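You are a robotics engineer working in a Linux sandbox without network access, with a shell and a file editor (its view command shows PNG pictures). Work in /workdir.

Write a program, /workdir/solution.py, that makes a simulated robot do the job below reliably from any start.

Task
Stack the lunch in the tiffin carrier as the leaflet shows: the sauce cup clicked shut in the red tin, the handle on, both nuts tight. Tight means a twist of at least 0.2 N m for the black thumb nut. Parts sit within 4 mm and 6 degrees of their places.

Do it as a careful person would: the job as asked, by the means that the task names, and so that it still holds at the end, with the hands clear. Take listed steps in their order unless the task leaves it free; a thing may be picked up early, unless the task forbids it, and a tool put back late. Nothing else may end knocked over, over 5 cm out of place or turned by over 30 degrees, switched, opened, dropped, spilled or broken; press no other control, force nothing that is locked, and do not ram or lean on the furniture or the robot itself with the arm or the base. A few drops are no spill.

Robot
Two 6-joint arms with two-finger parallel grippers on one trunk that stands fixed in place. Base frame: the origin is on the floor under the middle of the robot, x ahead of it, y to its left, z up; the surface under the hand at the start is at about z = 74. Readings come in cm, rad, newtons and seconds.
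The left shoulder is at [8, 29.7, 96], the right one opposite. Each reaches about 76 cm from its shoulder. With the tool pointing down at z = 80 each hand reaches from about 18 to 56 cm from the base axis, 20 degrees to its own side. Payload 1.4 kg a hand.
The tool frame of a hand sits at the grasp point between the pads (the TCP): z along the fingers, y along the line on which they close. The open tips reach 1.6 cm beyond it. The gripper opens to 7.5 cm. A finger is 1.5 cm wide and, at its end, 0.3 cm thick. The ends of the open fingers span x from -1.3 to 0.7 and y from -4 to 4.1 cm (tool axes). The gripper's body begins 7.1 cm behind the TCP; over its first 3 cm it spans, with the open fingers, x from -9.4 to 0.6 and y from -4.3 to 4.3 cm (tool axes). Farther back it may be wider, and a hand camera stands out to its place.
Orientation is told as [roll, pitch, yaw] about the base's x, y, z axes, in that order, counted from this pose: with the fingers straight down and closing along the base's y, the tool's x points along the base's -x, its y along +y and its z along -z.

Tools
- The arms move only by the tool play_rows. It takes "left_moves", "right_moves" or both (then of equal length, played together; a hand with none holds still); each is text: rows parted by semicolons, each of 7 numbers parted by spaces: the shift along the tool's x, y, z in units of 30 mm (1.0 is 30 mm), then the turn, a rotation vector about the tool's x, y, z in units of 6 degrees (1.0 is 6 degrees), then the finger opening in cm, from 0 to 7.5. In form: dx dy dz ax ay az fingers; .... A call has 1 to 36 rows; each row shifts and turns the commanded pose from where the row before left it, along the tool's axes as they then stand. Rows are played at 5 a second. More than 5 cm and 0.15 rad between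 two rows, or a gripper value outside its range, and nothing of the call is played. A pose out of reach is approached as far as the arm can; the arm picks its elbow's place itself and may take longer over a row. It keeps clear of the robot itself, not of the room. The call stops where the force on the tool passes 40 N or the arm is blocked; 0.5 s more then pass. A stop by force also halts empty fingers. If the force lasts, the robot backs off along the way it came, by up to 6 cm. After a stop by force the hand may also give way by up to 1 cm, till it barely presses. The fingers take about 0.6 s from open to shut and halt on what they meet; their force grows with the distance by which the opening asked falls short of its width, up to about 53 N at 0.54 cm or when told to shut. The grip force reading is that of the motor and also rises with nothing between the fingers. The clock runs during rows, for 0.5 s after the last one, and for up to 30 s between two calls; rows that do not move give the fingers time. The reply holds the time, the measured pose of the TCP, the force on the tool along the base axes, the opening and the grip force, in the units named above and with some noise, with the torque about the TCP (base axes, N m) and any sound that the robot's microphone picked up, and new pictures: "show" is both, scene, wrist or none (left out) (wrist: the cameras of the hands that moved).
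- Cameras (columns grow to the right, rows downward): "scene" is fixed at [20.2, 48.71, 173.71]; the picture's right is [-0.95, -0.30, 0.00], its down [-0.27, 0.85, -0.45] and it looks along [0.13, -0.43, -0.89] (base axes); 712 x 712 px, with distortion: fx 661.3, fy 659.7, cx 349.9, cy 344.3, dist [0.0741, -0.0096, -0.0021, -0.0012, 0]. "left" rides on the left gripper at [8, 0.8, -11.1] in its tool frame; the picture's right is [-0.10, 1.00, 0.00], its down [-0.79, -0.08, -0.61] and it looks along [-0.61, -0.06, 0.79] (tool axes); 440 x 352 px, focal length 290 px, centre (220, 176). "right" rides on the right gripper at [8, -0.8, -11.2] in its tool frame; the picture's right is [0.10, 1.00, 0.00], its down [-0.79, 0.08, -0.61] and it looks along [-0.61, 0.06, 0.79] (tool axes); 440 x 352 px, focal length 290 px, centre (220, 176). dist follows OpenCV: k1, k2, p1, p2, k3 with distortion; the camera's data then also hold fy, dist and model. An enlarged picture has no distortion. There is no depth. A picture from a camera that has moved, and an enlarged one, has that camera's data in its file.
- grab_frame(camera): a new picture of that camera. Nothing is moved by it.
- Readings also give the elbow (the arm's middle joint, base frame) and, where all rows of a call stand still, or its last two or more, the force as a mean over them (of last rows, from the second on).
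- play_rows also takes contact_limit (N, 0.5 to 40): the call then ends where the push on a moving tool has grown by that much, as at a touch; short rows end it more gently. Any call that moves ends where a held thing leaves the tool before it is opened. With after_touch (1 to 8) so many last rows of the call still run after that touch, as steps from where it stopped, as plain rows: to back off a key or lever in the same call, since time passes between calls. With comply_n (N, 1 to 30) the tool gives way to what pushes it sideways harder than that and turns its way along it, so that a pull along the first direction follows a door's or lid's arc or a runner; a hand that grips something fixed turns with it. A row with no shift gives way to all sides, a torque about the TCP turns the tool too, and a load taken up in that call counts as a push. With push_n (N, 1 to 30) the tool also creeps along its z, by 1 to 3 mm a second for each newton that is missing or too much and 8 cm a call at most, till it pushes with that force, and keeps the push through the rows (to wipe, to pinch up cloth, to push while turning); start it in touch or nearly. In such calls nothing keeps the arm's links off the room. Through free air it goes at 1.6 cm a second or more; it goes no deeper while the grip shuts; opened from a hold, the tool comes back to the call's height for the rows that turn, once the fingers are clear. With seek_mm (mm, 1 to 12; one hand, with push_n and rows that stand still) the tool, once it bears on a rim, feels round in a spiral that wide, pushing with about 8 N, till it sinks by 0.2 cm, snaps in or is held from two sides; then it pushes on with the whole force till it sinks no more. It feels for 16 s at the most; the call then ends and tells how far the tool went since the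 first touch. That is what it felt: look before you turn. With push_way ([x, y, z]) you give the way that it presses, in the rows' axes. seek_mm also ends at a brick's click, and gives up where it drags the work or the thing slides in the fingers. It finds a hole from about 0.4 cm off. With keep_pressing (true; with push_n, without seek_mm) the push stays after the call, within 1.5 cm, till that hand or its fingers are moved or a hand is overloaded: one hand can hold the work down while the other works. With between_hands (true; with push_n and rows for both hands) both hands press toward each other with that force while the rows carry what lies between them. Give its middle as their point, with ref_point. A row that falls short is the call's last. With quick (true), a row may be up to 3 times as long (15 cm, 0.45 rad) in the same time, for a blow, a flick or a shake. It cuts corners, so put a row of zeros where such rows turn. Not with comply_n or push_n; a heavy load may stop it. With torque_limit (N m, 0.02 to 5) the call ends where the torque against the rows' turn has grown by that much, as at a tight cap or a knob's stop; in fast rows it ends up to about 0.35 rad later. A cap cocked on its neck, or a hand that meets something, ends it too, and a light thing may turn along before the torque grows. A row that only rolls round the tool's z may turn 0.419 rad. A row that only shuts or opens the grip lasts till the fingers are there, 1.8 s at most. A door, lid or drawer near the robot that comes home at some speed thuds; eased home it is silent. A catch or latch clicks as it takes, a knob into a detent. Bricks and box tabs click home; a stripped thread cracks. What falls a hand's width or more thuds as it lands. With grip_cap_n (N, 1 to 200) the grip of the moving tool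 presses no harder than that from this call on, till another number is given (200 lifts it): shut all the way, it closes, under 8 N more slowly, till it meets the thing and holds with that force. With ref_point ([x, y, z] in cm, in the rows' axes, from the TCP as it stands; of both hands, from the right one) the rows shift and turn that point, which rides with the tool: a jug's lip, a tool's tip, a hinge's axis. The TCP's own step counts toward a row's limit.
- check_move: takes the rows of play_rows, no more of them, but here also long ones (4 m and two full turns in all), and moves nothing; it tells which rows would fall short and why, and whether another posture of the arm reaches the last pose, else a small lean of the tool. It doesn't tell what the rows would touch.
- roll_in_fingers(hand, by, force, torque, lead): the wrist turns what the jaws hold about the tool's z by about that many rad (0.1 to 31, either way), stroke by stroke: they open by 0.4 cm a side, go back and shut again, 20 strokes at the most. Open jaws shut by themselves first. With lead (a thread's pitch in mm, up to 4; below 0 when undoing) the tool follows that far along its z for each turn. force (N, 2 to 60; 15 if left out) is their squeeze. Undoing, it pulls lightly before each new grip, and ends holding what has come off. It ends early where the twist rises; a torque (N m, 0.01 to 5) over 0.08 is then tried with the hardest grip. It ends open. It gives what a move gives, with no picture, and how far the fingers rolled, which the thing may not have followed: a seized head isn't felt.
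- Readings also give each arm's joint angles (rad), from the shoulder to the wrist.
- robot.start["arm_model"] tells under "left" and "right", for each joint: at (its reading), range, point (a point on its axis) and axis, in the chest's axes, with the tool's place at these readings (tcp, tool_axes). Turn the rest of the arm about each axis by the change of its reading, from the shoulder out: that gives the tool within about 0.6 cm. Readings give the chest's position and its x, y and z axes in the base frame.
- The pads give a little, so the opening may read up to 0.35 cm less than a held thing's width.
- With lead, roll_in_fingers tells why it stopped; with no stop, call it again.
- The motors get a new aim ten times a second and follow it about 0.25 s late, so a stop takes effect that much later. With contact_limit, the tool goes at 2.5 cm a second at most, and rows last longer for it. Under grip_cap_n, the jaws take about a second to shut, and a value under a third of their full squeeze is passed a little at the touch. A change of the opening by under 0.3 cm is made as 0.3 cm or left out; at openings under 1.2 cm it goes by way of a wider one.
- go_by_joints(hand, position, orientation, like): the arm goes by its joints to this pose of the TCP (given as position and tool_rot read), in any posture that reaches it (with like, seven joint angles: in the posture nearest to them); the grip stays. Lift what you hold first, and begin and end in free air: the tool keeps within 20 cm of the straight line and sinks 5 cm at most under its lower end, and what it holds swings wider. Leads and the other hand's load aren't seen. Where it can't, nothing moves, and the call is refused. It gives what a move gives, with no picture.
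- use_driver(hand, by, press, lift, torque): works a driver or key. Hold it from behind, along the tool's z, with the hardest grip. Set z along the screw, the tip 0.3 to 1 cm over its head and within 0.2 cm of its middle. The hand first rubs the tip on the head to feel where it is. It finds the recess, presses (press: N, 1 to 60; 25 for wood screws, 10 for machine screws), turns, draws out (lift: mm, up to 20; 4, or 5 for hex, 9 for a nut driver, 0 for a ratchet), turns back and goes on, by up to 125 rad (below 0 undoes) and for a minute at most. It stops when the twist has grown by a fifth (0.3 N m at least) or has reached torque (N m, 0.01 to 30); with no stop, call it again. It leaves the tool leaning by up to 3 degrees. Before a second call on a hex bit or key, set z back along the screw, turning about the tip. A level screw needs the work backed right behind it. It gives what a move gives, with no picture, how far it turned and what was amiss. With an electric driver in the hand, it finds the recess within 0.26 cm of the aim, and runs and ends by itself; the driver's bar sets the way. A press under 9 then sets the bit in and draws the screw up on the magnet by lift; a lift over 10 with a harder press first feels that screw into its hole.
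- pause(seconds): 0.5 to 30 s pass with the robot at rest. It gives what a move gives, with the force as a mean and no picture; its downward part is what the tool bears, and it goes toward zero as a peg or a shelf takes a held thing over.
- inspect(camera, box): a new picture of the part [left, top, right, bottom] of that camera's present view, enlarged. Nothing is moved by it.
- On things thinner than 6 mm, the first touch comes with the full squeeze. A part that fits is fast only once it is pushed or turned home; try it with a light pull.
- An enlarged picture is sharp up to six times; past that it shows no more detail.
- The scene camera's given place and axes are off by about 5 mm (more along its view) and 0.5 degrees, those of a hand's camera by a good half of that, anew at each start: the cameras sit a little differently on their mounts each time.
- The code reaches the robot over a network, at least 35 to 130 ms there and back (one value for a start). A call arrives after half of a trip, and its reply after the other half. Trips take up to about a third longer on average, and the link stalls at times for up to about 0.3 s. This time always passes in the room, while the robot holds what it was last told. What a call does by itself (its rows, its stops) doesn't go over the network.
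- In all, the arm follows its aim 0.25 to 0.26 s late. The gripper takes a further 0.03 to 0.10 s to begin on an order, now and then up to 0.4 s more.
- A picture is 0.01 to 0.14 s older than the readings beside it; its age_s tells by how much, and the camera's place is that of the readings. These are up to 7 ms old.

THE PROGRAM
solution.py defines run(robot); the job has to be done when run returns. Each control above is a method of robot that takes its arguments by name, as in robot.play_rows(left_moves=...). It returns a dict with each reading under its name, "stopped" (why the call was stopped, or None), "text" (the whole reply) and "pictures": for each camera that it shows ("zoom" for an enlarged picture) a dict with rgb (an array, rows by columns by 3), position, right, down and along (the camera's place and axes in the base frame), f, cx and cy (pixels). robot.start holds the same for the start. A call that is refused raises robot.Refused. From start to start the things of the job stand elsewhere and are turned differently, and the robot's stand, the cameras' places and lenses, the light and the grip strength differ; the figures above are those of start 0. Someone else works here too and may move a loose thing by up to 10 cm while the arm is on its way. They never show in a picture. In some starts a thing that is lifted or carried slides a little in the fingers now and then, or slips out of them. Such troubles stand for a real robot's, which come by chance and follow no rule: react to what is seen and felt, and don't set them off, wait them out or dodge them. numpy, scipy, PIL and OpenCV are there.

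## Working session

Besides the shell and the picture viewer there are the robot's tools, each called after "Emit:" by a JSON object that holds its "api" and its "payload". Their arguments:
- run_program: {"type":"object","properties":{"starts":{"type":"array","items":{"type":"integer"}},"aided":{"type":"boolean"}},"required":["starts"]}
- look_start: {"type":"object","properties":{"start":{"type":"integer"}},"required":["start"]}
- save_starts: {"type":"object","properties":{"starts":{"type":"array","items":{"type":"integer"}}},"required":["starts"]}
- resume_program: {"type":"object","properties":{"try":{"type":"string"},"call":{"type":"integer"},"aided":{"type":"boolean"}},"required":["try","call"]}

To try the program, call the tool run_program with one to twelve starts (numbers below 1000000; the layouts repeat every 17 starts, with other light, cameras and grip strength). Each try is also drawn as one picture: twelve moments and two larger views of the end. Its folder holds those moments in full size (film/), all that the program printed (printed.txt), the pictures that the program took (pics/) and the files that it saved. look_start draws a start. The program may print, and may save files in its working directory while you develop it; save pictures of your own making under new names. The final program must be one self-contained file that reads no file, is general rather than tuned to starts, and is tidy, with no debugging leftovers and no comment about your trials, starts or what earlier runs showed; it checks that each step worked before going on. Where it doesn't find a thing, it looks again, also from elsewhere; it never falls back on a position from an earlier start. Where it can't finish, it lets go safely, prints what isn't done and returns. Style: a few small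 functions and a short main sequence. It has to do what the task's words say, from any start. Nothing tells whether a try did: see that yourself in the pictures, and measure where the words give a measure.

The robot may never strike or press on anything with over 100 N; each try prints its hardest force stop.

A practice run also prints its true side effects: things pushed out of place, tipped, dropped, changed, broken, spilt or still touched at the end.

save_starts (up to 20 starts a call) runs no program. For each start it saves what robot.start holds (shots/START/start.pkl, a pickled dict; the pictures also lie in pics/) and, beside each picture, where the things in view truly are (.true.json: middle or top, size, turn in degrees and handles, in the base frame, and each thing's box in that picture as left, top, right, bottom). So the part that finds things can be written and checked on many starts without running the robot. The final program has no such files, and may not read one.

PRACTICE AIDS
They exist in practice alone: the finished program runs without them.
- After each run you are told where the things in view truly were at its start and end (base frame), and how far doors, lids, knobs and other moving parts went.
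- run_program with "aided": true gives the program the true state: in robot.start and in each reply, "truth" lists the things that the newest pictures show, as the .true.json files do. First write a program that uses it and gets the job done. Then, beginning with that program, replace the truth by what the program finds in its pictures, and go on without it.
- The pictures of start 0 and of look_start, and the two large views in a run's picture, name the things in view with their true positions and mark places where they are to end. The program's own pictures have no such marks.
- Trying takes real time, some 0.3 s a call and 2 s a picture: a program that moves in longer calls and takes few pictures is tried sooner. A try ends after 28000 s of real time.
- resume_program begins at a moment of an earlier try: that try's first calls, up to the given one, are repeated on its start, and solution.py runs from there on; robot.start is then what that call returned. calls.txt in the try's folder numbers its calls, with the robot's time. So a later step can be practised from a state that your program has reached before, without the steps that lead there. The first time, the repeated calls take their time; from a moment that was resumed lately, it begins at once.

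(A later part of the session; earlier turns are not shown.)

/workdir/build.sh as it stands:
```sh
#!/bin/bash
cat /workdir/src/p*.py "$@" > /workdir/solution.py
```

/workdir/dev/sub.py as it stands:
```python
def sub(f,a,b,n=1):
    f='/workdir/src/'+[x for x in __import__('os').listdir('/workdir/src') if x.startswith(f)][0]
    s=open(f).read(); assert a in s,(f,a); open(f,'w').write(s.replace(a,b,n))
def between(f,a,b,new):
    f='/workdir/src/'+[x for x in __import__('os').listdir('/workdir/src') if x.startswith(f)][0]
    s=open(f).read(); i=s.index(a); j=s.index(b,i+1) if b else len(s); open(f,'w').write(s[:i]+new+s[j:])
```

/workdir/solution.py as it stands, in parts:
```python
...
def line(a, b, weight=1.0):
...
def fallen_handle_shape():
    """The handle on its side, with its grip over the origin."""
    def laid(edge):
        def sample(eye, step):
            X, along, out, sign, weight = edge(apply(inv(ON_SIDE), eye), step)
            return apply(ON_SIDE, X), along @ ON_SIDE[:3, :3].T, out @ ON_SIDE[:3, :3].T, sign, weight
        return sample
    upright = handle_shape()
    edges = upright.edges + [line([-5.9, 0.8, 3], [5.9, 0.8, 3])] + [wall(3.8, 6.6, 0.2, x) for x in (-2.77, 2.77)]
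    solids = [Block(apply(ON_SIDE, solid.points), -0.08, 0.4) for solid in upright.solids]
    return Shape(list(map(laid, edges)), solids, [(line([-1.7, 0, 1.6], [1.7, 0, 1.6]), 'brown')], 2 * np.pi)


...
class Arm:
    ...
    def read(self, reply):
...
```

```bash
cd /workdir; cat src/p5*.py src/p6*.py
```

```text
# ---------------------------------------------------------------- an arm

PLAY = np.array([0.12, 0.08, 0.08, 0.12, 0.12, 0.12]) * DEG
PLAY_TRAVEL = np.array([0.005, 0.15, 0.15, 0.1, 0.05, 0.05])
FRICTION = np.array([0.04, 0.18, 0.08, 0.4, 0.4, 0.4]) * DEG
OPEN = 7.5
ROW_UNITS = np.array([3, 3, 3, 6 * DEG, 6 * DEG, 6 * DEG])
POLAR_SCALE = np.array([1, 40, 1, 22, 22, 22])


def shortened(chain, clear):
    """The chain with its corners cut as far as the legs stay clear."""
    points, short = [p for a, b in zip(chain, chain[1:]) for p in np.linspace(a, b, 3)[1:]], chain[:1]
    while points:
        far = next(i for i in reversed(range(len(points))) if i == 0 or clear(short[-1], points[i]))
        short, points = short + [points[far]], points[far + 1:]
    return short


def connect(start, goal, low, high, clear):
    """A chain of clear legs from start to goal within the bounds, or None. A tree of ways is grown from each end."""
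    if clear(start, goal):
        return [start, goal]
    length = lambda a, b: np.linalg.norm((a - b) * POLAR_SCALE)
    trees = [[start]], [[goal]]
    for turn in range(1500):
        mine, theirs, target = trees[turn % 2], trees[1 - turn % 2], RANDOM.uniform(low, high)
        way = min(mine, key=lambda way: length(way[-1], target))
        step = way[-1] + (target - way[-1]) * min(1, RANDOM.uniform(3, 12) / length(way[-1], target))
        if clear(way[-1], step):
            mine.append(way + [step])
            other = min(theirs, key=lambda way: length(way[-1], step))
            if clear(step, other[-1]):
                chain = (mine[-1] + other[::-1])[::-1 if turn % 2 else 1]
                return shortened(shortened(chain[::-1], clear)[::-1], clear)
    return None


class Arm:
    """Moves one arm. Poses are true ones: the readings are corrected by the errors that the filter has learnt."""

    def __init__(self, world, side):
        self.world, self.robot, self.errors, self.side = world, world.robot, world.errors, side
        self.origin = pose(np.add(self.robot.start['chest position'], (6, 30 if side == 'left' else -30, 0)))
        sigmas = dict(base=[0.4, 0.4, 0.6, 0.008, 0.008, 0.008], offsets=[1.5 * DEG] * 6, sag=[0.4 * DEG] * 3,
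                      play=PLAY, hand=[0.12] * 3, camera=[0.3] * 3 + [0.005] * 3)
        self.groups = [(side, name) for name in sigmas]
        for name, sigma in sigmas.items():
            self.errors.renew((side, name), np.array(sigma))
        self.q, self.opening, self.mount, self.drag = None, OPEN, None, np.zeros(6)
        self.planned, self.tried = [], []
        self.read(self.robot.start)
        self.lens = self.view(self.robot.start['pictures'][side])

    def read(self, reply):
        R = Rotation.from_euler('xyz', reply[self.side + '_tool_rot'])
        self.reading = pose(reply[self.side + '_position'], R.as_rotvec()) @ DOWN
        q = joints(inv(self.origin) @ self.reading)
        if self.q is not None:
            self.errors.renew((self.side, 'play'), PLAY, np.exp(-np.abs(q - self.q) / PLAY_TRAVEL))
        self.q, self.width = q, reply[self.side + '_grip_width']
        self.world.clicked |= 'snap' in reply['text']
        return reply

    def base(self):
        return self.origin @ pose(*self.errors[self.side, 'base'].reshape(2, 3))

    def joint_errors(self, q):
        upper, fore, hand = np.sin([q[1], q[1] + q[2] - BEND, q[1] + q[2] + q[3]])
        sag = self.errors[self.side, 'sag'] * [upper + 0.7 * fore + 0.2 * hand, fore + 0.3 * hand, hand]
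        return self.errors[self.side, 'offsets'] + self.errors[self.side, 'play'] + np.r_[0, sag, 0, 0]

    def frames(self, q):
        """The true poses of upper arm, forearm, wrist and tool at the joint readings q."""
        *limbs, tool = self.base() @ np.array(links(q + self.joint_errors(q)))
        return *limbs, tool @ pose(self.errors[self.side, 'hand'])

    def tool(self):
        return self.frames(self.q)[3]

    def eye(self):
        return self.tool() @ self.mount @ pose(*self.errors[self.side, 'camera'].reshape(2, 3))

    def solve(self, T):
        """The joint readings at which the tool truly has the pose T."""
        q = joints(inv(self.base()) @ T @ pose(-self.errors[self.side, 'hand']))
        return q - self.joint_errors(q)

    def parts(self, q=None, width=None):
        """The arm's solids with their poses, the hand's body first."""
        q, width = self.q if q is None else q, self.width if width is None else width
        *limbs, tool = self.frames(q)
        fingers = [(finger, tool @ pose((0, s * width / 2, 0))) for s, finger in zip((-1, 1), FINGERS)]
        return [(part, tool) for part in (*HAND, CAMERA)] + fingers + list(zip(ARM, limbs))

    def cargo(self):
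        """The hull of what the hand holds, with its pose in the tool's frame."""
        return [(Block(SHAPES[name].points, step=9), inv(self.tool()) @ self.world.pose(name)) for name in self.world.load(self)]

    def view(self, picture):
        axes = Rotation.from_matrix(np.c_[picture['right'], picture['down'], picture['along']])
        self.mount = inv(self.reading) @ pose(picture['position'], axes.as_rotvec())
        return View(picture)

    def picture(self, points=None):
        """A new picture, enlarged on the points if they fill only a small part of it."""
        if points is not None:
            size = self.lens.size
            u = self.lens.project(apply(inv(self.eye()), points)).clip(0, size)
            half = size * np.clip(((np.ptp(u, axis=0) / 2 + 10) / size).max(), 0.11, 0.5)
            middle = np.clip((u.min(0) + u.max(0)) / 2, half, size - half)
            if half[0] < 0.4 * size[0]:
                corners = np.r_[middle - half, middle + half].round().astype(int).tolist()
                return self.view(self.robot.inspect(camera=self.side, box=corners)['pictures']['zoom'])
        return self.view(self.robot.grab_frame(camera=self.side)['pictures'][self.side])

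    def play(self, poses, rest=1, **options):
        """Passes through the poses, a row each, and rests for some rows. Tells whether a limit among the options stopped it.

        Each joint is aimed ahead by what its friction drags it back.
        """
        path, before, stations, rows = [self.q, *map(self.solve, poses)], self.drag, [self.reading], []
        for a, b in zip(path, path[1:]):
            self.drag = self.drag + (FRICTION * np.sign(b - a) - self.drag) * (1 - np.exp(-np.abs(b - a) / (0.15 * DEG)))
            stations.append(self.origin @ links(b + self.drag - before)[3])
        for step in [twist(inv(A) @ B) for A, B in zip(stations, stations[1:])] + [np.zeros(6)] * rest:
            count = int(max(np.linalg.norm(step[:3]) / 4.5, np.linalg.norm(step[3:]) / 0.145)) + 1
            rows += [' '.join(f'{v:.4f}' for v in (*step / ROW_UNITS / count, self.opening))] * count
        for i in range(0, len(rows), 36):
            stop = self.read(self.robot.play_rows(**{self.side + '_moves': ';'.join(rows[i:i + 36])}, **options))['stopped']
            if stop and not {'contact_limit', 'torque_limit', 'push_n'} & set(options):
                raise Trouble(stop)
            if stop:
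                return True
        return False

    def move(self, T, step=1.5, **options):
        """Moves the tool in a straight line."""
        start = self.tool()
        shift, turn = T[:3, 3] - start[:3, 3], twist(inv(start) @ T)[3:]
        count = int(max(np.linalg.norm(shift) / step, np.linalg.norm(turn) / 0.08)) + 1
        return self.play([pose(shift * t) @ start @ pose(turn=turn * t) for t in np.arange(1, count + 1) / count], **options)

    def settle(self, T, within=0.04):
        """Moves to T and works off what friction leaves of the way."""
        for _ in range(4):
            distance, angle = gap(self.tool(), T)
            if distance + 7 * angle > 2 * within:
                self.move(T)

    def fingers(self, opening, **options):
        self.opening = opening
        self.play([], rest=5, **options)

    def distance(self, X):
        return np.linalg.norm(np.asarray(X)[..., :2] - self.origin[:2, 3], axis=-1)

    def polar(self, T):
        """A tool pose as radius, heading, height, yaw from the heading, tilt and lean."""
        x, y, z = T[:3, 3] - self.origin[:3, 3]
        lean, pitch, yaw = Rotation.from_matrix((T @ DOWN)[:3, :3]).as_euler('xyz')
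        return np.array([np.hypot(x, y), np.arctan2(y, x), z, wrap(yaw - np.arctan2(y, x)), -pitch, lean])

    def from_polar(self, radius, heading, z, yaw, tilt, lean):
        place = apply(self.origin, (radius * np.cos(heading), radius * np.sin(heading), z))
        return tool_pose(place, heading + yaw, tilt, lean)

    def route(self, T):
        """Poses a row apart on a free way to T, or None. What the hand holds stays level on it."""
        clearance, load = self.world.obstacles(self), self.cargo()
        start, goal = self.polar(self.tool()), self.polar(T)
        ends = [(E[:3, 3], clearance(self.solve(E), self.width, load)) for E in (self.tool(), T)]
        if ends[1][1] < 0:
            return None

        def free(point):
            P = self.from_polar(*point)
            needed = min([2.5] + [room - 0.3 + 0.15 * np.linalg.norm(P[:3, 3] - place) for place, room in ends])
            q = self.solve(P)
            return joint_room(q) > min(0, joint_room(self.q) - 0.02) and clearance(q, self.width, load) > needed

        def leg(a, b):
            d = b - a
            count = int(max(np.linalg.norm(d * POLAR_SCALE) / 2, 12.5 * (abs(d[1] + d[3]) + abs(d[4:]).sum()))) + 2
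            return [a + d * t for t in 0.5 - 0.5 * np.cos(np.linspace(0, np.pi, count + 1)[1:])]

        low = np.minimum(start, goal) - (12, 0.3, 0, 0.6, 0, 0)
        high = np.maximum(start, goal) + (4, 0.3, 14, 0.6, 0 if load else 0.5, 0)
        low[0] = max(low[0], 17)
        chain = connect(start, goal, low, high, lambda a, b: all(map(free, leg(a, b)[::-4])) and all(map(free, leg(a, b))))
        return chain and [self.from_polar(*point) for a, b in zip(chain, chain[1:]) for point in leg(a, b)]

    def travel(self, T):
        """Goes to T on a free way. Tells whether there was one."""
        poses = self.route(T)
        if poses:
            self.play(poses)
        return bool(poses)

    def withdraw(self, least=0):
        """Rises straight up until the hand and its load are clear of all things."""
        clearance, load, now = self.world.obstacles(self, [self.world.other(self).side]), self.cargo(), self.tool()
        for rise in range(least, 20):
            q = self.solve(raised(now, rise))
            if clearance(q, self.width, load) > 1.8 or joint_room(q) < min(0.02, joint_room(self.q)):
                break
        if rise:
            self.move(raised(now, rise), 0.8)


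# ---------------------------------------------------------------- looking


def park(arm):
    """Takes the hand up and out to its own side. Tells whether it got there."""
    T = arm.from_polar(23, 0.9 * np.sign(arm.origin[1, 3]), 6, 0, 5 * DEG, 0)
    return gap(arm.tool(), T)[0] < 3 or arm.travel(T)


def park_both(world):
    """Parks the arms, first the one that is not hemmed in by the other."""
    for arm in 2 * list(world.arms.values()):
        park(arm)


def go(arm, T):
    """Travels to T; if need be, the other arm makes way, unless it grips something."""
    other = arm.world.other(arm)
    if not (arm.travel(T) or (other.opening == 0 or park(other)) and (arm.travel(T) or arm.travel(T))):
        raise Trouble(f'the {arm.side} arm finds no free way')


def view_poses(arm, centre, distances, slopes, sights, rolls=(0,)):
    """Tool poses in reach from which the camera sees the centre, as (pose, camera place, distance, slope).

    The sight is the angle between the line of view and the tool's z; from 34 degrees on the view runs between the fingers.
    """
    swings = arm.polar(pose(centre))[1] + np.radians(np.arange(-90, 91, 15))
    for distance, slope, yaw in itertools.product(distances, np.radians(slopes), swings):
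        ray = level(*centre, yaw) @ pose(turn=(0, slope, 0)) @ pose((-distance, 0, 0))
        eye = ray[:3, 3]
        for sight, roll in itertools.product(np.radians(sights), np.radians(rolls)) if eye[0] > 8 else ():
            T = ray @ pose(turn=(roll, 0, 0)) @ tool_pose((0, 0, 0), 0, np.pi / 2 - sight) @ pose(-arm.mount[:3, 3])
            if arm.distance(T[:3, 3]) > 17 and joint_room(arm.solve(T)) > 0.05:
                yield T, eye, distance, slope


def go_to_first(arm, poses):
    """Travels to the first of the poses to which there is a free way. Tells whether there was one."""
    clearance, load = arm.world.obstacles(arm), arm.cargo()
    free = (T for T in poses if joint_room(arm.solve(T)) > 0.04 and clearance(arm.solve(T), arm.width, load) > 1.5)
    return any(map(arm.travel, itertools.islice(free, 6)))


def good_views(arm, names, elsewhere=False):
    """Tool poses from which the arm's camera sees the things, the best first."""
    world = arm.world
    centre = np.mean([apply(world.pose(name), SHAPES[name].middle) for name in names], 0)
    bodies = {name: world.bodies([name, arm.side, 'frame']) for name in names}
    now = centre - arm.eye()[:3, 3]

    def worth(T, eye, distance, slope):
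        q, seen = arm.solve(T), []
        fingers = [part for part in arm.parts(q) if part[0] in FINGERS]
        for name, others in bodies.items():
            shape, P = SHAPES[name], world.pose(name)
            X, *_, weight = shape.sample(shape.edges, apply(inv(P), eye), 0.8)
            X = apply(P, X)
            shown = arm.lens.inside(arm.lens.project(apply(inv(T @ arm.mount), X))) & in_sight(X, others + fingers, eye)
            seen.append(min(shown @ weight ** 2 / (weight @ weight), 0.8))
        alike = (centre - eye) @ now / distance / np.linalg.norm(now)
        ease = distance / 100 + 0.25 * abs(slope - 42 * DEG) + 0.02 * abs(q[4:]).sum()
        return (seen[0] + 2 * np.mean(seen)) / 2 - ease - elsewhere * np.exp(6 * (alike - 1))

    options = view_poses(arm, centre, (27, 33, 39, 45, 51), (25, 35, 45, 55, 65), (20, 30), (-60, -30, 0, 30, 60))
    return [view[0] for view in sorted(options, key=lambda view: -worth(*view))]


def watch(arm, names, elsewhere=False):
    return go_to_first(arm, good_views(arm, names, elsewhere))


def overlook(arm, centre):
    """Brings the arm's camera high over a place, with the fingers above the height of the rods."""
    options = view_poses(arm, np.r_[centre[:2], TABLE + 2], (36, 40, 44, 48), (45, 52, 60, 68, 76), [19])
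    options = [view for view in options if view[0][2, 3] > TABLE + ROD_TOP + 5 and view[0][0, 3] < 46]
    options.sort(key=lambda view: view[2] / 20 + 3 * abs(view[3] - 52 * DEG) + 0.3 * abs(arm.solve(view[0])[4:]).sum())
    return go_to_first(arm, [view[0] for view in options])


def nearest_arm(world, place):
    return min(world.arms.values(), key=lambda arm: arm.distance(place))


def find(world, name, centre, reach):
    """Finds a thing near the centre: from where the camera is, then from other places and farther around.

    What has been in a hand is also sought lying askew, and the handle on its side.
    """
    lost = {thing: world.things[thing] for thing in world.things if name in world.groups(thing)}
    world.things = {thing: entry for thing, entry in world.things.items() if thing not in lost}
    arm, heading = nearest_arm(world, centre), RANDOM.uniform(0, 2 * np.pi)
    forms = ('handle', FALLEN) if 'handle' in name else (name,)
    try:
        for attempt in range(12):
            if attempt:
                aim = centre + level(0, 0, 0, heading + 2.4 * attempt)[:3, 0] * (attempt > 1) * min(2 + 1.3 * attempt, reach + 2)
                arm = nearest_arm(world, aim)
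                arm = world.other(arm) if attempt % 4 == 3 else arm
                park(world.other(arm))
                if not overlook(arm, aim):
                    continue
            view = arm.picture()
            for known in list(world.things):
                world.measure(view, arm, known)
            guesses = itertools.product(forms, (FOUND, ASKEW)) if attempt and forms[0] in world.homes else [(name, FOUND)]
            if any(world.search(view, arm, form, centre, reach + 10 * (attempt > 5), sigma) for form, sigma in guesses):
                lost.pop(name, None)
                return
    finally:
        world.things = {**lost, **world.things}
    raise Trouble(f'the {name} is not to be seen')


def survey(world):
    """Finds the fingers in their cameras, then all things.

    Each arm begins ahead of itself; one part leads to its tray, and the tray to the rest.
    """
    place = lambda name: world.pose(name)[:3, 3]
    world.things.clear()
    park_both(world)
    for arm in world.arms.values():
        world.look(arm, [arm.side])
    for side, first, tray, others in (('right', 'lid', 'brown tray', ('red tin', 'handle')),
                                      ('left', 'green tin', 'grey tray', ('yellow tin', 'cap', 'cup', *NUTS))):
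        ahead = apply(world.arms[side].origin, (34, -10, 0))
        park(world.other(world.arms[side]))
        overlook(world.arms[side], ahead)
        world.look(world.arms[side], [side])
        find(world, first, ahead, 25)
        find(world, tray, place(first), 15)
        for name in others:
            find(world, name, place(tray), 15)
    world.pegs = apply(world.pose('handle'), [(-ROD, 0, 0), (ROD, 0, 0)])
    find(world, 'frame', (place('grey tray') + place('brown tray')) / 2, 15)
    for rod, x in zip(RODS, (ROD, -ROD)):
        world.put(rod, world.pose('frame') @ pose((x, 0, ROD_TOP)), RIGID, 'frame')
```

```bash
cd /workdir; cat src/p7*.py src/p8*.py
```

```text
# ---------------------------------------------------------------- planning

TIN_GRIP = Grip(width=0.33, opening=2.4, tips=3.35, force=200)
NUT_GRIP = Grip(width=2.6, opening=3.6, tips=0.45, force=200)
GRIPS = {'frame': Grip(0.58, 3.0, 13.0, 200), 'yellow tin': TIN_GRIP, 'green tin': TIN_GRIP, 'red tin': TIN_GRIP,
         'cup': Grip(4.1, 5.2, 1.05, 12), 'cap': Grip(4.8, 5.9, 0.25, 12), 'lid': Grip(3.0, 4.6, 1.6, 200),
         'handle': Grip(1.6, 5.0, 6.1, 200), FALLEN: Grip(1.6, 2.6, 0.35, 200),
         'first nut': NUT_GRIP, 'second nut': NUT_GRIP}
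# In the leaflet's order: on what each part sits and how high, the two heights at which it is lined up on its
# way down, and what else shows where its seat is.
SEATS = {'yellow tin': Seat('frame', 0.6, (21.2, 16.25), RODS),
         'green tin': Seat('frame', 5.2, (21.2, 16.25), RODS),
         'red tin': Seat('frame', 9.8, (21.2, 16.25), RODS),
         'cup': Seat('red tin', 0.7, (7.2, 1.9), ('red tin',)),
         'cap': Seat('cup', 2.1, (6.4, 3.3), ('red tin',)),
         'lid': Seat('red tin', 4.4, (11.4, 5.6), ('red tin',)),
         'handle': Seat('frame', 14.45, (21.2, 19.65), RODS),
         'first nut': Seat('first rod', -0.7, (2.0, 0.4), ('first rod', 'handle')),
         'second nut': Seat('second rod', -0.7, (2.0, 0.4), ('second rod', 'handle'))}
NUT_DOWN = -1.3
Carry = namedtuple('Carry', 'cost arm grasp turn')


def lift_of(name):
    """How far over its grasp the hand is clear of a thing."""
    return SHAPES[name].height - GRIPS[name].tips + 2.4


def grasps(name):
    """The tool poses in which a thing can be held, in the thing's own frame."""
    around = np.radians(np.arange(0, 360, 15))
    across = around[np.abs(np.sin(around)) > 0.7]
    if 'tin' in name:
        spots = [(5.35 * np.cos(a), 5.35 * np.sin(a), a + s * np.pi / 2) for a in across for s in (-1, 1)]
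    elif name == 'frame':
        spots = [(x, 0, a) for x in (-ROD, ROD) for a in across]
    else:
        spots = [(0, 0, a) for a in (around[::12] if 'handle' in name else around)]
    from_pads = pose((0 if name in NUTS else 0.4, 0, -0.7))
    upright = [tool_pose((x, y, GRIPS[name].tips + 0.9 * np.cos(tilt) + np.sin(tilt)), yaw, tilt) @ from_pads
               for tilt in np.radians((0, 10, 20, 30)) for x, y, yaw in spots]
    pivot, leans = {'handle': (7.4, (0, -15, 15, -30, 30)), FALLEN: (0.8, (0, -9, 9))}.get(name, (0, [0]))
    return [swing(lean, pivot) @ G for lean in np.radians(leans) for G in upright]


def alike(name):
    """The turns that leave a thing the same."""
    return [level(0, 0, 0, a) for a in np.arange(0, 6.28, SHAPES[name].period or 15 * DEG)]


def strain(arm, name):
    """A function that tells how awkward it is to grip a thing at a tool pose and to rise from there; infinite if impossible."""
    clearance, grip, known = arm.world.obstacles(arm, [arm.world.other(arm).side, name]), GRIPS[name], {}

    def cost(T, rise):
        qs = [arm.solve(raised(T, h)) for h in (0, rise / 2, rise)]
        room = min(map(joint_room, qs))
        if room < 0.04:
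            return np.inf
        free = min([clearance(q, grip.opening) for q in qs] + [clearance(qs[0], grip.width)])
        crowding = 0.1 * max(38 - arm.world.other(arm).distance(T[:3, 3]), 0)
        failures = sum(np.abs((T - P) * (5, 5, 5, 1)).max() < 2.5 for P in arm.tried)
        return 0.1 / room + 0.6 / (free + 0.1) + (1 + T[2, 2]) * 3 + crowding + 2 * failures if free > 0 else np.inf

    def remembered(T, rise):
        key = (*T.round(2).ravel(), rise)
        if key not in known:
            known[key] = cost(T, rise)
        return known[key]
    return remembered


def best_carry(world, name, start, goal, rise):
    """The easiest way for one arm to take a thing from start to goal, where it may be turned to suit."""
    best = Carry(np.inf, None, None, None)
    for arm in world.arms.values():
        costs = strain(arm, name)
        for G in grasps(name):
            taking = costs(start @ G, lift_of(name))
            for turn in alike(name) if taking < best.cost else ():
                total = taking + costs(goal @ turn @ G, rise)
                if total < best.cost:
                    best = Carry(total, arm, G, turn)
    return best


def seat_pose(world, name, height=None):
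    seat = SEATS[name]
    return raised(level(*world.pose(seat.base)[:3, 3], yaw_of(world.pose(seat.base))), seat.height if height is None else height)


def carry_to_seat(world, name, start):
    rise = SEATS[name].stations[0] - SEATS[name].height
    return best_carry(world, name, start, seat_pose(world, name), rise)


def places_between_trays(world, margin):
    """Places on a grid that lie so far inside the outline of both trays, and so on the table."""
    hull = ConvexHull(np.vstack([apply(world.pose(tray), SHAPES[tray].points)[:, :2] for tray in TRAYS]))
    X = np.array([(x, y, TABLE) for x in range(15, 66) for y in range(-50, 41)], float)
    return X[(X[:, :2] @ hull.equations[:, :2].T + hull.equations[:, 2]).max(1) < -margin]


def stands(world):
    """Poses for the frame at which each hand can work on the rod at its own side, the best first."""
    X, (left, right), now = places_between_trays(world, 4.5), world.arms.values(), world.pose('frame')
    X, options = X[world.off_trays(X) > 9.5], []
    for yaw in np.radians(np.arange(45, 136, 15)):
        along = ROD * np.array([np.cos(yaw), np.sin(yaw), 0])
        far = np.maximum(left.distance(X + along), right.distance(X - along))
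        either = np.max([np.minimum(left.distance(X + s * along), right.distance(X + s * along)) for s in (-1, 1)], 0)
        cost = (3 * (either - 36.5).clip(0) + 2 * (far - 47).clip(0) + 0.7 * (left.distance(X) - 44).clip(0)
                + (right.distance(X) - 42).clip(0) + (33 - X[:, 0]).clip(0) + 0.1 * np.linalg.norm(X - now[:3, 3], axis=1))
        options.append((cost.min(), level(*X[cost.argmin()], yaw)))
    return [T for _, T in sorted(options, key=lambda option: option[0])]


def free_spots(world, name):
    """Poses at which a thing can be put down, well apart from each other, the nearest to both arms first."""
    size, places = SHAPES[name].radius, []
    X = places_between_trays(world, size)
    room = np.min([np.linalg.norm(X[:, :2] - world.pose(other)[:2, 3], axis=1) - SHAPES[other].radius
                   for other in world.things if other not in (name, FALLEN, *TRAYS)], 0) - size
    X = X[(np.abs(world.off_trays(X)) > size + 2) & (room > 3)]
    for place in X[np.argsort(np.maximum(*(arm.distance(X) for arm in world.arms.values())))]:
        if all(np.linalg.norm(place - other) > 4 for other in places):
            places.append(place)
    yaws = (0, np.pi / 2) if SHAPES[name].period else (0,)
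    return [level(*place[:2], world.floor(name, place), yaw) for place in places[:30] for yaw in yaws]


def relay(world, name):
    """A free spot from which a part can go to its seat, or at least one nearer to that, and the carry to it."""
    start, last, options = world.pose(name), nearest_arm(world, seat_pose(world, name)[:3, 3]), []
    for spot in free_spots(world, name):
        there = best_carry(world, name, start, spot, lift_of(name))
        if there.arm:
            onward = carry_to_seat(world, name, spot)
            options.append((there.cost + min(onward.cost, 100 + last.distance(spot[:3, 3])), spot, there, onward))
        if sum(option[0] < 100 for option in options) > 4:
            break
    for _, spot, there, onward in sorted(options, key=lambda option: option[0]):
        visits = [(there.arm, there.turn @ there.grasp)] + [(onward.arm, onward.grasp)] * bool(onward.arm)
        if all(arm.route(raised(spot @ G, lift_of(name))) for arm, G in visits):
            return spot, there
    raise Trouble(f'the {name} is out of reach')


def plan_standing(world):
    """A free spot, clear of the pegs on which the handle stood, where a hand can swing it upright from lying flat.

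    Gives the carry that lays it there, the flat and the upright pose, and the grasp for the swing.
    """
    spots, options = [spot @ turn for spot in free_spots(world, 'handle')[::2] for turn in alike('lid')], []
    spots = [spot for spot in spots if (np.abs(apply(inv(spot), world.pegs)[:, :2]) > (9.5, 6)).any(1).all()]
    for arm in world.arms.values():
        costs = strain(arm, FALLEN)
        for upright, G in itertools.product(spots, grasps(FALLEN)):
            flat = upright @ pose((0, -3, 0))
            way = [upright @ swing(angle) @ inv(ON_SIDE) @ G for angle in np.radians((0, 30, 60))] + [flat @ G]
            if all(costs(T, 4) < np.inf for T in way):
                options.append((sum(costs(T, 4) for T in way), arm, flat, upright, G))
    for _, arm, flat, upright, G in sorted(options, key=lambda option: option[0]):
        carry = best_carry(world, FALLEN, world.pose(FALLEN), flat, lift_of(FALLEN))
        if carry.arm is arm:
            return carry, flat, upright, G
    raise Trouble('the fallen handle is out of reach')


def nut_grasp(yaw, tilt):
    """A grasp on a seated nut. The tilt brings the wrist over the nut, and the backs of the fingers past the handle."""
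    return tool_pose((0, 0, 1.7), yaw, tilt) @ pose((0.15, 0, -0.7))


def stroke(arm, nut):
    """The longest run of grasps through which the hand can turn a seated nut clockwise and touch nothing else."""
    clearance, low = arm.world.obstacles(arm, [nut]), seat_pose(arm.world, nut, NUT_DOWN)
    reached = lambda G, rise: joint_room(arm.solve(raised(low @ G, rise))) > 0.07
    free = lambda G: reached(G, 0.6) and clearance(arm.solve(low @ G), NUT_GRIP.opening) > 0.3
    yaws, runs = arm.polar(low)[1] - yaw_of(low) + np.radians(np.arange(180, -180, -5)), [[]]
    for tilt in np.radians((15, 22)):
        runs += [list(itertools.dropwhile(lambda G: not reached(G, 0.6 + lift_of(nut)), run))
                 for ok, run in itertools.groupby([nut_grasp(yaw, tilt) for yaw in yaws], free) if ok]
    return max(runs, key=len)[:35]


def plan_turning(world, nut, other):
    """The arm and the stroke that turn a nut best while the other hand holds the carrier by the other nut, and that grasp."""
    options, T = [], seat_pose(world, other)
    away = yaw_of(T) + np.pi * (other == NUTS[0])
    for holder in world.arms.values():
        costs, arm = strain(holder, other), world.other(holder)
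        for yaw, tilt in itertools.product(np.radians(np.arange(-60, 61, 15)), np.radians((35, 45, 55))):
            G = nut_grasp(away + yaw - yaw_of(T), tilt)
            cost = costs(T @ G, lift_of(other))
            if cost < np.inf:
                holder.planned = holder.parts(holder.solve(T @ G))
                grasps, holder.planned = stroke(arm, nut), []
                options.append((cost + 100 / (len(grasps) + 0.1), arm, grasps, G))
    options = [option for option in options if len(option[2]) > 5]
    if not options:
        raise Trouble(f'there is no room to turn the {nut}')
    return min(options, key=lambda option: option[0])[1:]


# ---------------------------------------------------------------- handling

TOUCH, TIGHT = 12, 0.4


def holds(arm, name):
    return GRIPS[name].width * 0.8 - 0.12 < arm.width < GRIPS[name].width + 0.35


def spread_fingers(arm):
    """Opens the empty hand wide where there is room, so that its camera has a free view."""
    if arm.opening < OPEN and arm.world.obstacles(arm)(arm.q, OPEN) > 0.8:
        arm.fingers(OPEN)


def approach(arm, name, G, opening):
    """Brings the open fingers down to the pose G on a thing, which the hand's camera measures on the way."""
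    world, planned, company = arm.world, arm.world.pose(name), stack(arm.world) * (name in stack(arm.world))
    arm.tried.append(planned @ G)
    arm.fingers(opening)
    go(arm, raised(planned @ G, lift_of(name)))
    for height in (lift_of(name), lift_of(name) - 1.7):
        arm.settle(raised(world.pose(name) @ G, height), 0.15)
        world.errors.loosen('frame' if company else name, RESTING / 2)
        if not borne_out(world.look(arm, [name], company).values()) or gap(world.pose(name), planned)[0] > 1.5:
            raise Trouble(f'the {name} is not where it was')
    arm.settle(raised(world.pose(name) @ G, height), 0.08)
    if arm.move(world.pose(name) @ G, 0.5, contact_limit=TOUCH):
        raise Trouble(f'the fingers met something at the {name}')
    arm.settle(world.pose(name) @ G, 0.06)
    if gap(arm.tool(), world.pose(name) @ G)[0] > 0.6:
        raise Trouble(f'the fingers did not get to the {name}')


def grip(arm, name):
    arm.fingers(0, grip_cap_n=GRIPS[name].force)
    if not holds(arm, name):
        raise Trouble(f'the fingers missed the {name}')


def take(arm, name, G):
    """Grips a thing with the tool at G on it."""
    world = arm.world
    approach(arm, name, G, GRIPS[name].opening)
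    grip(arm, name)
    if name == 'frame' or name not in stack(world):
        world.homes[name] = world.pose(name)
    world.put(name, world.pose(name), HELD, arm.side)


def sight(world, name, eyes, marks=()):
    """Measures a part, and with marks the stack too. If the part is not where it was, it is sought a little farther off.

    Gives what measure gives for the part, and whether the stack was seen.
    """
    for slack in (CREPT, SLID):
        world.errors.loosen(name, slack)
        looks = [world.look(eye, [name, *marks], stack(world) if marks else ()) for eye in eyes]
        verdicts = [look[name] for look in looks if look[name] is not None]
        if any(verdicts) or not verdicts:
            break
    return max(verdicts, default=None), borne_out(look[thing] for look in looks for thing in look if thing != name)


def check_hold(arm, name):
    if not holds(arm, name) or sight(arm.world, name, [arm])[0] is False:
        raise Trouble(f'the {name} has slipped')


def pick_up(arm, name, G):
    take(arm, name, G)
    arm.withdraw(3)
    check_hold(arm, name)


def tool_for(arm, name, T):
    """The tool pose that gives the held thing the pose T."""
    return T @ inv(arm.world.pose(name)) @ arm.tool()


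def lower(arm, name, T, heights):
    """Lowers the held thing through these heights over the pose T, until it touches."""
    any(arm.move(tool_for(arm, name, raised(T, height)), 0.4, contact_limit=TOUCH) for height in heights)


def let_go(arm, name, T, carrier=None):
    """Opens the fingers on a thing that now rests at T, and rises from it."""
    arm.fingers(GRIPS[name].opening)
    arm.world.put(name, T, SEATED if carrier else RESTING, carrier)
    arm.withdraw(int(lift_of(name)))
    spread_fingers(arm)


def bring_down(arm, name, spot):
    """Brings the held thing down on a free spot."""
    go(arm, tool_for(arm, name, raised(spot, 4)))
    arm.world.errors.loosen(name, HELD)
    sight(arm.world, name, [arm])
    arm.settle(tool_for(arm, name, raised(spot, 2)), 0.15)
    lower(arm, name, spot, (0.6, 0.2, 0))


def set_down(arm, name, spot):
    bring_down(arm, name, spot)
    let_go(arm, name, spot)


def stand_up(world):
    """Lays the fallen handle flat and sets it upright. The hand, then on its side, swings up round the grip and off it."""
    park_both(world)
    carry, flat, upright, G = plan_standing(world)
    arm = carry.arm
    pick_up(arm, FALLEN, carry.grasp)
    set_down(arm, FALLEN, flat)
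    world.errors.loosen(FALLEN, HELD)
    pick_up(arm, FALLEN, G)
    bring_down(arm, FALLEN, upright @ inv(ON_SIDE))
    arm.fingers(GRIPS[FALLEN].opening)
    del world.things[FALLEN]
    world.put('handle', upright, RESTING)
    arm.play([upright @ swing(angle) @ inv(upright) @ arm.tool() for angle in np.radians(np.arange(3, 81, 3))])
    let_go(arm, 'handle', upright)
    find(world, 'handle', upright[:3, 3], 6)


def within_reach(world, name):
    """How a part can be carried to its seat. If no arm reaches both, it is first handed on by way of free spots."""
    for _ in range(4):
        park_both(world)
        carry = carry_to_seat(world, name, world.pose(name))
        if carry.arm:
            return carry
        spot, carry = relay(world, name)
        pick_up(carry.arm, name, carry.grasp)
        set_down(carry.arm, name, spot @ carry.turn)
    raise Trouble(f'the {name} is out of reach')


def stack(world):
    """The frame and what is on it."""
    return [name for name in world.things if 'frame' in world.groups(name)]


def post_watcher(carry, name, elsewhere=False):
    """Brings the other arm's camera to where it sees the part come down on its seat, out of the carrying arm's way.

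    Tells whether there was such a place.
    """
    arm, world, seat = carry.arm, carry.arm.world, SEATS[name]
    watcher, kept = world.other(arm), (arm.q, arm.width, world.things[name])
    way = [seat_pose(world, name, height) @ carry.turn for height in spread(seat.height, seat.stations[0], 4)]
    spread_fingers(watcher)
    arm.planned = [part for T in (*way, raised(world.pose(name), 3)) for part in arm.parts(arm.solve(T @ carry.grasp))]
    station = seat_pose(world, name, seat.stations[1]) @ carry.turn
    arm.q, arm.width, world.things[name] = arm.solve(station @ carry.grasp), GRIPS[name].width, (None, station)
    views = good_views(watcher, [name, *seat.marks], elsewhere)
    arm.q, arm.width, world.things[name] = kept
    try:
        return go_to_first(watcher, views)
    finally:
        arm.planned = []


def watched_carry(world, name):
    """A way to carry a part to its seat that leaves the other arm a place to watch from. That arm is brought there."""
    for _ in range(12):
        carry = within_reach(world, name)
        if post_watcher(carry, name):
            return carry
        carry.arm.tried.append(world.pose(name) @ carry.grasp)
    raise Trouble(f'the seat of the {name} cannot be watched')


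def observe(arm, name, marks):
    return sight(arm.world, name, (arm, arm.world.other(arm)), marks)


def miss(world, name, T):
    """How far a part's two ends are from those of the pose T: sideways, and in height."""
    ends = np.array([(x, 0, 3) for x in (-1, 1)]) * (min(SHAPES[name].radius, ROD), 0, SHAPES[name].period > 0)
    off = apply(world.pose(name), ends) - apply(T, ends)
    return np.linalg.norm(off[:, :2], axis=1).max(), np.abs(off[:, 2]).max()


def line_up(carry, name, height, within):
    """Steers the held part to a height over its seat. Where one line of view leaves doubt, the watcher takes another."""
    arm, world, seat = carry.arm, carry.arm.world, SEATS[name]
    goal = lambda: seat_pose(world, name, height) @ carry.turn
    for attempt in range(10):
        arm.move(tool_for(arm, name, goal()))
        arm.settle(tool_for(arm, name, goal()), 0.7 * within)
        seen = observe(arm, name, seat.marks)
        if not holds(arm, name) or seen[0] is False:
            raise Trouble(f'the {name} has slipped')
        if not all(seen) or world.doubt(name, seat.base) > within + 0.015 * (attempt + 1):
            post_watcher(carry, name, elsewhere=True)
            seen = observe(arm, name, seat.marks)
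        aside, above = miss(world, name, goal())
        if all(seen) and aside < within + 0.005 * attempt and above < within + 0.1 + 0.03 * attempt:
            return
    raise Trouble(f'the {name} could not be lined up')


def confirm(arm, name, test):
    """Measures a part and the stack afresh until the test holds, if need be from other sides. Tells whether it held."""
    marks = ['frame'] if SEATS[name].base == 'frame' else SEATS[name].marks
    for attempt in range(3):
        if attempt:
            watch(arm.world.other(arm), [name, *marks], elsewhere=True)
        arm.world.errors.loosen(name, HELD / 2)
        arm.world.errors.loosen('frame', RESTING / (2 if attempt else 4))
        if all(observe(arm, name, marks)) and test():
            return True
    return False


def descend(carry, name, heights, within):
    """Lowers the held part through these heights over its seat, and checks that it got there."""
    arm, world = carry.arm, carry.arm.world
    lower(arm, name, seat_pose(world, name, 0) @ carry.turn, heights)
    if not confirm(arm, name, lambda: max(miss(world, name, seat_pose(world, name, heights[-1]) @ carry.turn)) < within):
        raise Trouble(f'the {name} was caught on its way down')
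```

```bash
cd /workdir; cat src/p9*.py; cat dev/dbg.py; ls runs | tail -5
```

```text
# ---------------------------------------------------------------- the steps of the job

def move_frame(world, name):
    """Draws the frame by one rod to where the hands reach its top."""
    park_both(world)
    start = world.pose(name)
    for goal in stands(world):
        carry = best_carry(world, name, start, goal, lift_of(name))
        if carry.arm:
            break
    else:
        raise Trouble('the frame is out of reach')
    arm, goal = carry.arm, goal @ carry.turn
    take(arm, name, carry.grasp)
    shift, turn = goal[:3, 3] - start[:3, 3], wrap(yaw_of(goal) - yaw_of(start))
    way = [pose(shift * t) @ start @ level(0, 0, 0, turn * t) @ carry.grasp
           for t in np.linspace(0, 1, 2 + int(np.linalg.norm(shift) + 14 * abs(turn)))]
    arm.move(raised(way[0], 1.2), 0.5)
    arm.play([raised(T, 1.2) for T in way])
    arm.move(way[-1], 0.4)
    let_go(arm, name, goal)
    world.errors.loosen(name, 2 * RESTING)
    watch(arm, [name])
    if not borne_out(world.look(arm, stack(world)).values()):
        find(world, name, goal[:3, 3], 10)
    if gap(world.pose(name), goal)[0] > 2.5:
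        raise Trouble('the frame did not come along')


def seated(world, name):
    """Whether a part sits in its place, as far as it has been measured."""
    T, seat = world.pose(name), seat_pose(world, name)
    aside = min(miss(world, name, seat @ turn)[0] for turn in alike(name))
    return aside < 0.4 and -0.9 < T[2, 3] - seat[2, 3] < 0.25 and T[2, 2] > np.cos(5.5 * DEG)


def seat_part(world, name):
    """Takes a part, lines it up over its seat and lets it down there."""
    carry, seat = watched_carry(world, name), SEATS[name]
    arm, (high, low) = carry.arm, seat.stations
    world.errors.loosen('frame', RESTING / 2)
    seen = world.look(world.other(arm), stack(world)).values()
    if False in seen and not borne_out(seen):
        raise Trouble('the frame is not where it was')
    world.look(world.other(arm), seat.marks, stack(world))
    pick_up(arm, name, carry.grasp)
    go(arm, tool_for(arm, name, seat_pose(world, name, high) @ carry.turn))
    world.errors.loosen(name, HELD)
    line_up(carry, name, high, 0.25)
    line_up(carry, name, low, 0.06)
    if seat.base == 'frame':
        descend(carry, name, low - np.array([0.5, 1.1, 1.9]), 0.7)
        low -= 1.9
    descend(carry, name, [*spread(low, seat.height + 0.6, 4)[1:], *seat.height + np.array([0.2, 0, 0])], 0.4)
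    let_go(arm, name, seat_pose(world, name) @ carry.turn, 'frame')
    if not confirm(arm, name, lambda: seated(world, name)):
        raise Trouble(f'the {name} does not sit right')
    T = world.pose(name)
    world.put(name, level(*T[:2, 3], seat_pose(world, name)[2, 3], yaw_of(T)), SEATED, 'frame')


def press_cap(world):
    """Presses the cap home with the shut fingers, harder each time until it snaps."""
    _, arm, G, _ = best_carry(world, 'cap', world.pose('cap'), world.pose('cap'), lift_of('cap'))
    if not arm:
        raise Trouble('the cap is out of reach')
    park(world.other(arm))
    G = pose((0, 0, SHAPES['cap'].height + 0.6) - apply(G, (0, 0, 1.6))) @ G
    approach(arm, 'cap', G, GRIPS['cap'].opening)
    arm.fingers(0, grip_cap_n=200)
    over = arm.tool()
    for force in (12, 20, 30):
        if not world.clicked:
            arm.play([], rest=15, push_n=force, push_way=(-over[2, :3]).round(3).tolist())
    if not world.clicked:
        arm.move(raised(over, -3), 0.1, contact_limit=35)
    arm.settle(raised(over, 5), 0.3)
    spread_fingers(arm)
    if not world.clicked:
        raise Trouble('the cap did not click shut')


def install(world, name):
    if FALLEN in world.things:
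        stand_up(world)
    if name not in world.things:
        raise Trouble(f'the {name} has fallen over')
    if name not in stack(world) or not seated(world, name):
        seat_part(world, name)
    if name == 'cap' and not world.clicked:
        press_cap(world)


def turn_nut(arm, nut, grasps):
    """Makes one stroke, goes back with open fingers and measures the nut again. Tells whether the twist stopped it."""
    world = arm.world
    upright = lambda: level(*world.pose(nut)[:3, 3], yaw_of(world.pose('frame')))
    arm.settle(upright() @ grasps[0], 0.06)
    grip(arm, nut)
    forth = [raised(upright() @ G, -0.002 * i) for i, G in enumerate(grasps)]
    stopped = arm.play(forth[1:], torque_limit=TIGHT)
    arm.fingers(NUT_GRIP.opening)
    arm.play(forth[np.argmin([gap(arm.tool(), T)[1] for T in forth])::-1])
    world.errors.loosen(nut, CREPT)
    for slack in (RESTING / 4, RESTING):
        world.errors.loosen('frame', slack)
        if borne_out(world.look(arm, [nut, 'handle'], stack(world)).values()):
            return stopped
    raise Trouble(f'the {nut} is not where it was')


def tighten(world, nut, other):
    """Screws a nut down until the twist has stopped two strokes in a row. The other hand holds the other nut meanwhile."""
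    for name in (nut, other):
        install(world, name)
        world.put(name, level(*world.pose(name)[:3, 3], yaw_of(world.pose('frame'))), SEATED, 'frame')
    park_both(world)
    arm, grasps, hold = plan_turning(world, nut, other)
    approach(world.other(arm), other, hold, NUT_GRIP.opening)
    grip(world.other(arm), other)
    approach(arm, nut, grasps[0], NUT_GRIP.opening)
    tight = any(turn_nut(arm, nut, grasps) and turn_nut(arm, nut, grasps) for _ in range(700 // len(grasps)))
    free_hands(world)
    if not tight or world.pose(nut)[2, 3] > seat_pose(world, nut, NUT_DOWN + 0.3)[2, 3]:
        raise Trouble(f'the {nut} did not come down tight')


# ---------------------------------------------------------------- when a step goes wrong

def free_hands(world):
    """Puts back what the hands hold and parks them."""
    for arm in world.arms.values():
        if arm.opening == 0 and not world.load(arm):
            arm.fingers(min(arm.width + 1.2, OPEN))
    for arm in world.arms.values():
        for name in world.load(arm):
            if arm.width > 0.12 and name != 'frame':
                arm.withdraw()
                set_down(arm, name, world.homes[name])
            else:
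                T = world.pose(name)
                let_go(arm, name, T if over_seat(world, name) else level(*T[:2, 3], world.floor(name, T[:3, 3]), yaw_of(T)))
        arm.withdraw()
        spread_fingers(arm)
    park_both(world)


def over_seat(world, name):
    return name in SEATS and np.linalg.norm((world.pose(name) - seat_pose(world, name))[:2, 3]) < 2


def find_stack(world):
    """Measures the frame and what is on it anew, ever farther from where it was."""
    world.errors.cov *= 2
    place = world.pose('frame')[:3, 3]
    arm = nearest_arm(world, place)
    for slack in (2, 6, 12):
        watch(arm, ['frame'], elsewhere=slack > 2)
        world.errors.loosen('frame', slack * RESTING * (1, 1, 0, 0, 0, 1))
        if borne_out(world.look(arm, stack(world)).values()):
            return
    if set(stack(world)) & set(SEATS):
        raise Trouble('the carrier is not to be seen')
    find(world, 'frame', place, 12)


def find_part(world, name):
    """Looks for a part on its seat if it was last there, else on the table around."""
    last, seen = world.pose(name), False
    if over_seat(world, name):
        arm = nearest_arm(world, last[:3, 3])
        world.put(name, level(*seat_pose(world, name)[:3, 3], yaw_of(last)), HELD * (1, 1, 2, 0.7, 0.7, 1), 'frame')
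        for attempt in range(3):
            watch(arm, [name], elsewhere=attempt > 0)
            seen = sight(world, name, [arm], SEATS[name].marks)[0] or seen
    if not seen:
        find(world, name, last[:3, 3], 12)


def persist(world, step, *names):
    """Does a step; after a trouble it frees the hands, looks again and repeats it. Tells whether it came off."""
    for arm in world.arms.values():
        arm.tried = []
    for attempt in range(6):
        try:
            if attempt:
                free_hands(world)
            if attempt and names:
                find_stack(world)
                for name in sorted({*names, FALLEN} & set(world.things) - {'frame'}):
                    find_part(world, name)
            step(world, *names)
            return True
        except (Trouble, world.robot.Refused) as trouble:
            print(f'Trouble: {trouble}')
    return False


STEPS = [(survey,), (move_frame, 'frame'), *((install, name) for name in SEATS), (tighten, *NUTS), (tighten, *NUTS[::-1])]


def run(robot):
    world = World(robot)
    undone = list(itertools.dropwhile(lambda step: persist(world, *step), STEPS))
    persist(world, free_hands)
    for step, *names in undone:
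        print('Not done:', step.__name__, *names[:1])


import pickle, time, base64, zlib, traceback
FITS = []; _state = dict(n=0, call=0); _logf = []
def log(*a): _logf.append(f"{_state['call']:4d} " + ' '.join(str(x) for x in a))
np.set_printoptions(precision=2, suppress=True, linewidth=200)
_view0 = Arm.view
def _view(self, picture):
    v = _view0(self, picture); v.picture = picture; _state['n'] += 1; v.n = _state['n']; v.side = self.side; return v
Arm.view = _view
_fit0 = View.fit
def _fit(self, shape, T, S):
    r = _fit0(self, shape, T, S); self.last = r
    if r[3] > 0.14: FITS.append(dict(n=self.n, call=_state['call'], side=self.side, pic=self.picture, name=self.name, T=T, S=S, r=r, bodies=self.tags, world=self.eye @ T @ pose(r[0][:3], r[0][3:]), mode=_state.get('mode')))
    return r
View.fit = _fit
_ALL = [*FINGERS, *HAND, CAMERA, *ARM, *SHAPES.values()]
_aim0 = World.aim
def _aim(self, view, arm, name):
    _aim0(self, view, arm, name); view.name = name; view.eye = arm.eye()
    view.tags = [([i for i, b in enumerate(_ALL) if b is body][0], T.astype(np.float32)) for body, T in view.bodies]
World.aim = _aim
_meas0 = World.measure
def _meas(self, view, arm, name):
    _state['mode'] = 'measure'; r = _meas0(self, view, arm, name); _state['mode'] = 'search'
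    if r is not None: FITS[-1]['ok'] = r; log(f'    see {arm.side[0]}#{view.n} {name} {r} hits {view.last[2]:.2f} share {view.last[3]:.2f} x {view.last[0][:3]} {np.degrees(view.last[0][3:]).round(1)}')
    return r
World.measure = _meas
_move0 = Arm.move
def _move(self, T, *a, **k):
    s = self.tool(); r = _move0(self, T, *a, **k); e = self.tool()
    log(f'   move {self.side[0]} by {T[:3,3]-s[:3,3]} err {e[:3,3]-T[:3,3]} {np.degrees(twist(inv(T)@e)[3:]).round(1)} F {self.robot.last.get(self.side+"_wrist_force")} w {self.width}'); return r
Arm.move = _move
def _fmt(a):
    if isinstance(a, (str, int, bool)) or a is None: return str(a)
    if isinstance(a, (float, np.floating)): return f'{a:.3f}'
    if isinstance(a, np.bool_): return str(a)
    if isinstance(a, Arm): return a.side
    if isinstance(a, Carry): return f'Carry({a.cost:.1f} {a.arm and a.arm.side} tilt {np.degrees(np.arccos(-a.grasp[2,2])) if a.arm else 0:.0f})'
    if isinstance(a, np.ndarray) and a.shape == (4, 4): return f'{a[:3,3]}/{np.degrees(yaw_of(a)):.0f}'
    if isinstance(a, np.ndarray): return str(a)
    if isinstance(a, (tuple, list)) and len(a) < 5: return '(' + ','.join(map(_fmt, a)) + ')'
    return '.'
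_miss0 = miss
def _trace(name, before=False):
    f = globals().get(name)
    if not f: return
    def g(*a, **k):
        args = ' '.join(x for x in map(_fmt, a) if x != '.')
        if before: log(f'> {name} {args}')
        try: r = f(*a, **k)
        except Trouble as e:
            if not getattr(e, 'told', 0): log(f'TROUBLE in {name}: {e}'); e.told = 1; _state.get('world') and checkpoint(_state['world'], 'trouble%d' % _state['call'])
            raise
        if not before: log(f'  {name} {args} -> {_fmt(r)}')
        return r
    g.__name__ = name; globals()[name] = g
for _n in 'approach check_hold let_go move_frame set_down within_reach post_watcher line_up descend find seat_part press_cap tighten free_hands find_stack find_part confirm go grip stand_up bring_down'.split(): _trace(_n, True)
for _n in 'miss sight carry_to_seat relay watch turn_nut'.split(): _trace(_n)
_doubt0 = World.doubt
def _doubt(self, a, b):
    r = _doubt0(self, a, b); log(f'  doubt {r:.3f}'); return r
World.doubt = _doubt
def dump():
    open('log.txt', 'w').write('\n'.join(_logf) + '\n'); pickle.dump(FITS, open('fits.pkl', 'wb'))
def checkpoint(w, tag):
    arms = {s: {k: v for k, v in a.__dict__.items() if k not in ('world', 'robot', 'errors', 'lens')} for s, a in w.arms.items()}
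    lens = {s: dict(f=a.lens.f, cx=a.lens.centre[0] + .5, cy=a.lens.centre[1] + .5) for s, a in w.arms.items()}
    extra = {k: v for k, v in w.__dict__.items() if k not in ('robot', 'errors', 'arms')}
    pickle.dump(dict(call=_state['call'], errors=w.errors.__dict__, arms=arms, lens=lens, extra=extra), open(f'cp_{tag}.pkl', 'wb')); log('CHECKPOINT', tag)
def restore(robot, d):
    w = World.__new__(World); w.robot = robot; w.errors = Filter(); w.errors.__dict__.update(d['errors']); w.__dict__.update(d['extra']); w.arms = {}
    for s, x in d['arms'].items():
        a = w.arms[s] = Arm.__new__(Arm); a.__dict__.update(x); a.world, a.robot, a.errors = w, robot, w.errors
        a.lens = View(dict(rgb=np.ones((352, 440, 3), np.uint8), **d['lens'][s]))
    _state['call'] = d['call']; _state['world'] = w
    return w
class Spy:
    def __init__(s, robot): s.robot = robot; s.start = robot.start; s.Refused = robot.Refused
    def __getattr__(s, k):
        f = getattr(s.robot, k)
        def g(**a):
            r = f(**a); _state['call'] += 1
            snd = r.get('sound') or [l for l in r['text'].split('\n') if 'sound' in l.lower() or 'heard' in l.lower()]
            if r.get('stopped') or snd: log('  !!', k, r.get('stopped'), snd)
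            if 'out of reach' in r['text']: log('  !! SHORT', [l[-110:] for l in r['text'].split('\n') if 'out of reach' in l])
            if 'torque_limit' in a: log('  turn', r['right_torque' if 'right_moves' in a else 'left_torque'], r['right_wrist_force' if 'right_moves' in a else 'left_wrist_force'], 'other', r['left_wrist_force' if 'right_moves' in a else 'right_wrist_force'])
            s.last = r
            return r
        return g
def tell(spy, *names):
    r = spy.grab_frame(camera='scene')
    log('TRUTH', [(t['name'], t['centre'], t['foot_top_z'], t['yaw'], t.get('tilt')) for t in r.get('truth') or [] if any(n in t['name'] for n in names)])
def guarded(f):
    t = time.process_time()
    try: f()
    except Trouble as e: print('TROUBLE', e)
    except Exception: print(traceback.format_exc()[-700:])
    finally:
        dump(); print('cpu', round(time.process_time() - t), 'calls', _state['call'])
_route0 = Arm.route
def _route(self, T):
    self.last_goal = T; r = _route0(self, T)
    if not r: log(f'  no route {self.side} {self.polar(self.tool())} -> {self.polar(T)}')
    return r
Arm.route = _route

_seated0 = seated
def seated(w, n):
    global miss
    m = miss; miss = _miss0; r = _seated0(w, n); miss = m
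    log('  seated', n, r, (inv(seat_pose(w, n)) @ w.pose(n))[:3, 3], 'tilt %.1f' % np.degrees(np.arccos(min(1, w.pose(n)[2, 2])))); return r
_plan0 = plan_turning
def plan_turning(w, n, o):
    r = _plan0(w, n, o); log('  turning', r[0].side, len(r[1]), 'hold tilt %.0f' % np.degrees(np.arccos(-r[2][2, 2]))); return r
STEPS = [(globals()[s[0].__name__], *s[1:]) for s in STEPS]
_persist0 = persist
def persist(w, step, *names):
    _state['world'] = w; i = [k for k, s in enumerate(STEPS) if s == (step, *names)]
    if i: checkpoint(w, 'step%d' % i[0])
    if step is move_frame: log('SURVEY', {n: _fmt(w.pose(n)) for n in w.things})
    return _persist0(w, step, *names)
_run0 = run
def run(robot, first=0):
    global World
    spy = Spy(robot)
    if 'CP' in globals():
        w = restore(spy, CP); first = FIRST
        for a in w.arms.values(): a.read(robot.start if 'left_position' in robot.start else robot.pause(seconds=0.5))
    else: w = World(spy)
    def go():
        undone = list(itertools.dropwhile(lambda step: persist(w, *step), STEPS[first:])); persist(w, free_hands)
        print('UNDONE' if undone else 'ALL DONE', [(s[0].__name__, *s[1:]) for s in undone][:1])
    guarded(go)
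033_start100
034_start88
035_start100
036_start88
037_start94
```

```bash
cd /workdir; python3 - <<'E'
import sys; sys.path.insert(0,'dev')
from sub import *
sub('p2',"""[(line([-1.7, 0, 1.6], [1.7, 0, 1.6]), 'brown')], 2 * np.pi)""","""[(line([-1.7, 0, 1.6], [1.7, 0, 1.6]), 'brown')], 2 * np.pi, share=0.48)""")
E
./build.sh; python3 -c "import ast;ast.parse(open('solution.py').read())"; awk '{ if (length($0)>130) print FILENAME": "FNR": "length($0) }' solution.py; python3 -m pyflakes solution.py 2>&1 | head; grep -n "open(\|pickle\|truth" solution.py; cp -r src src_v6
```

```text
python3.13: No module named pyflakes
```

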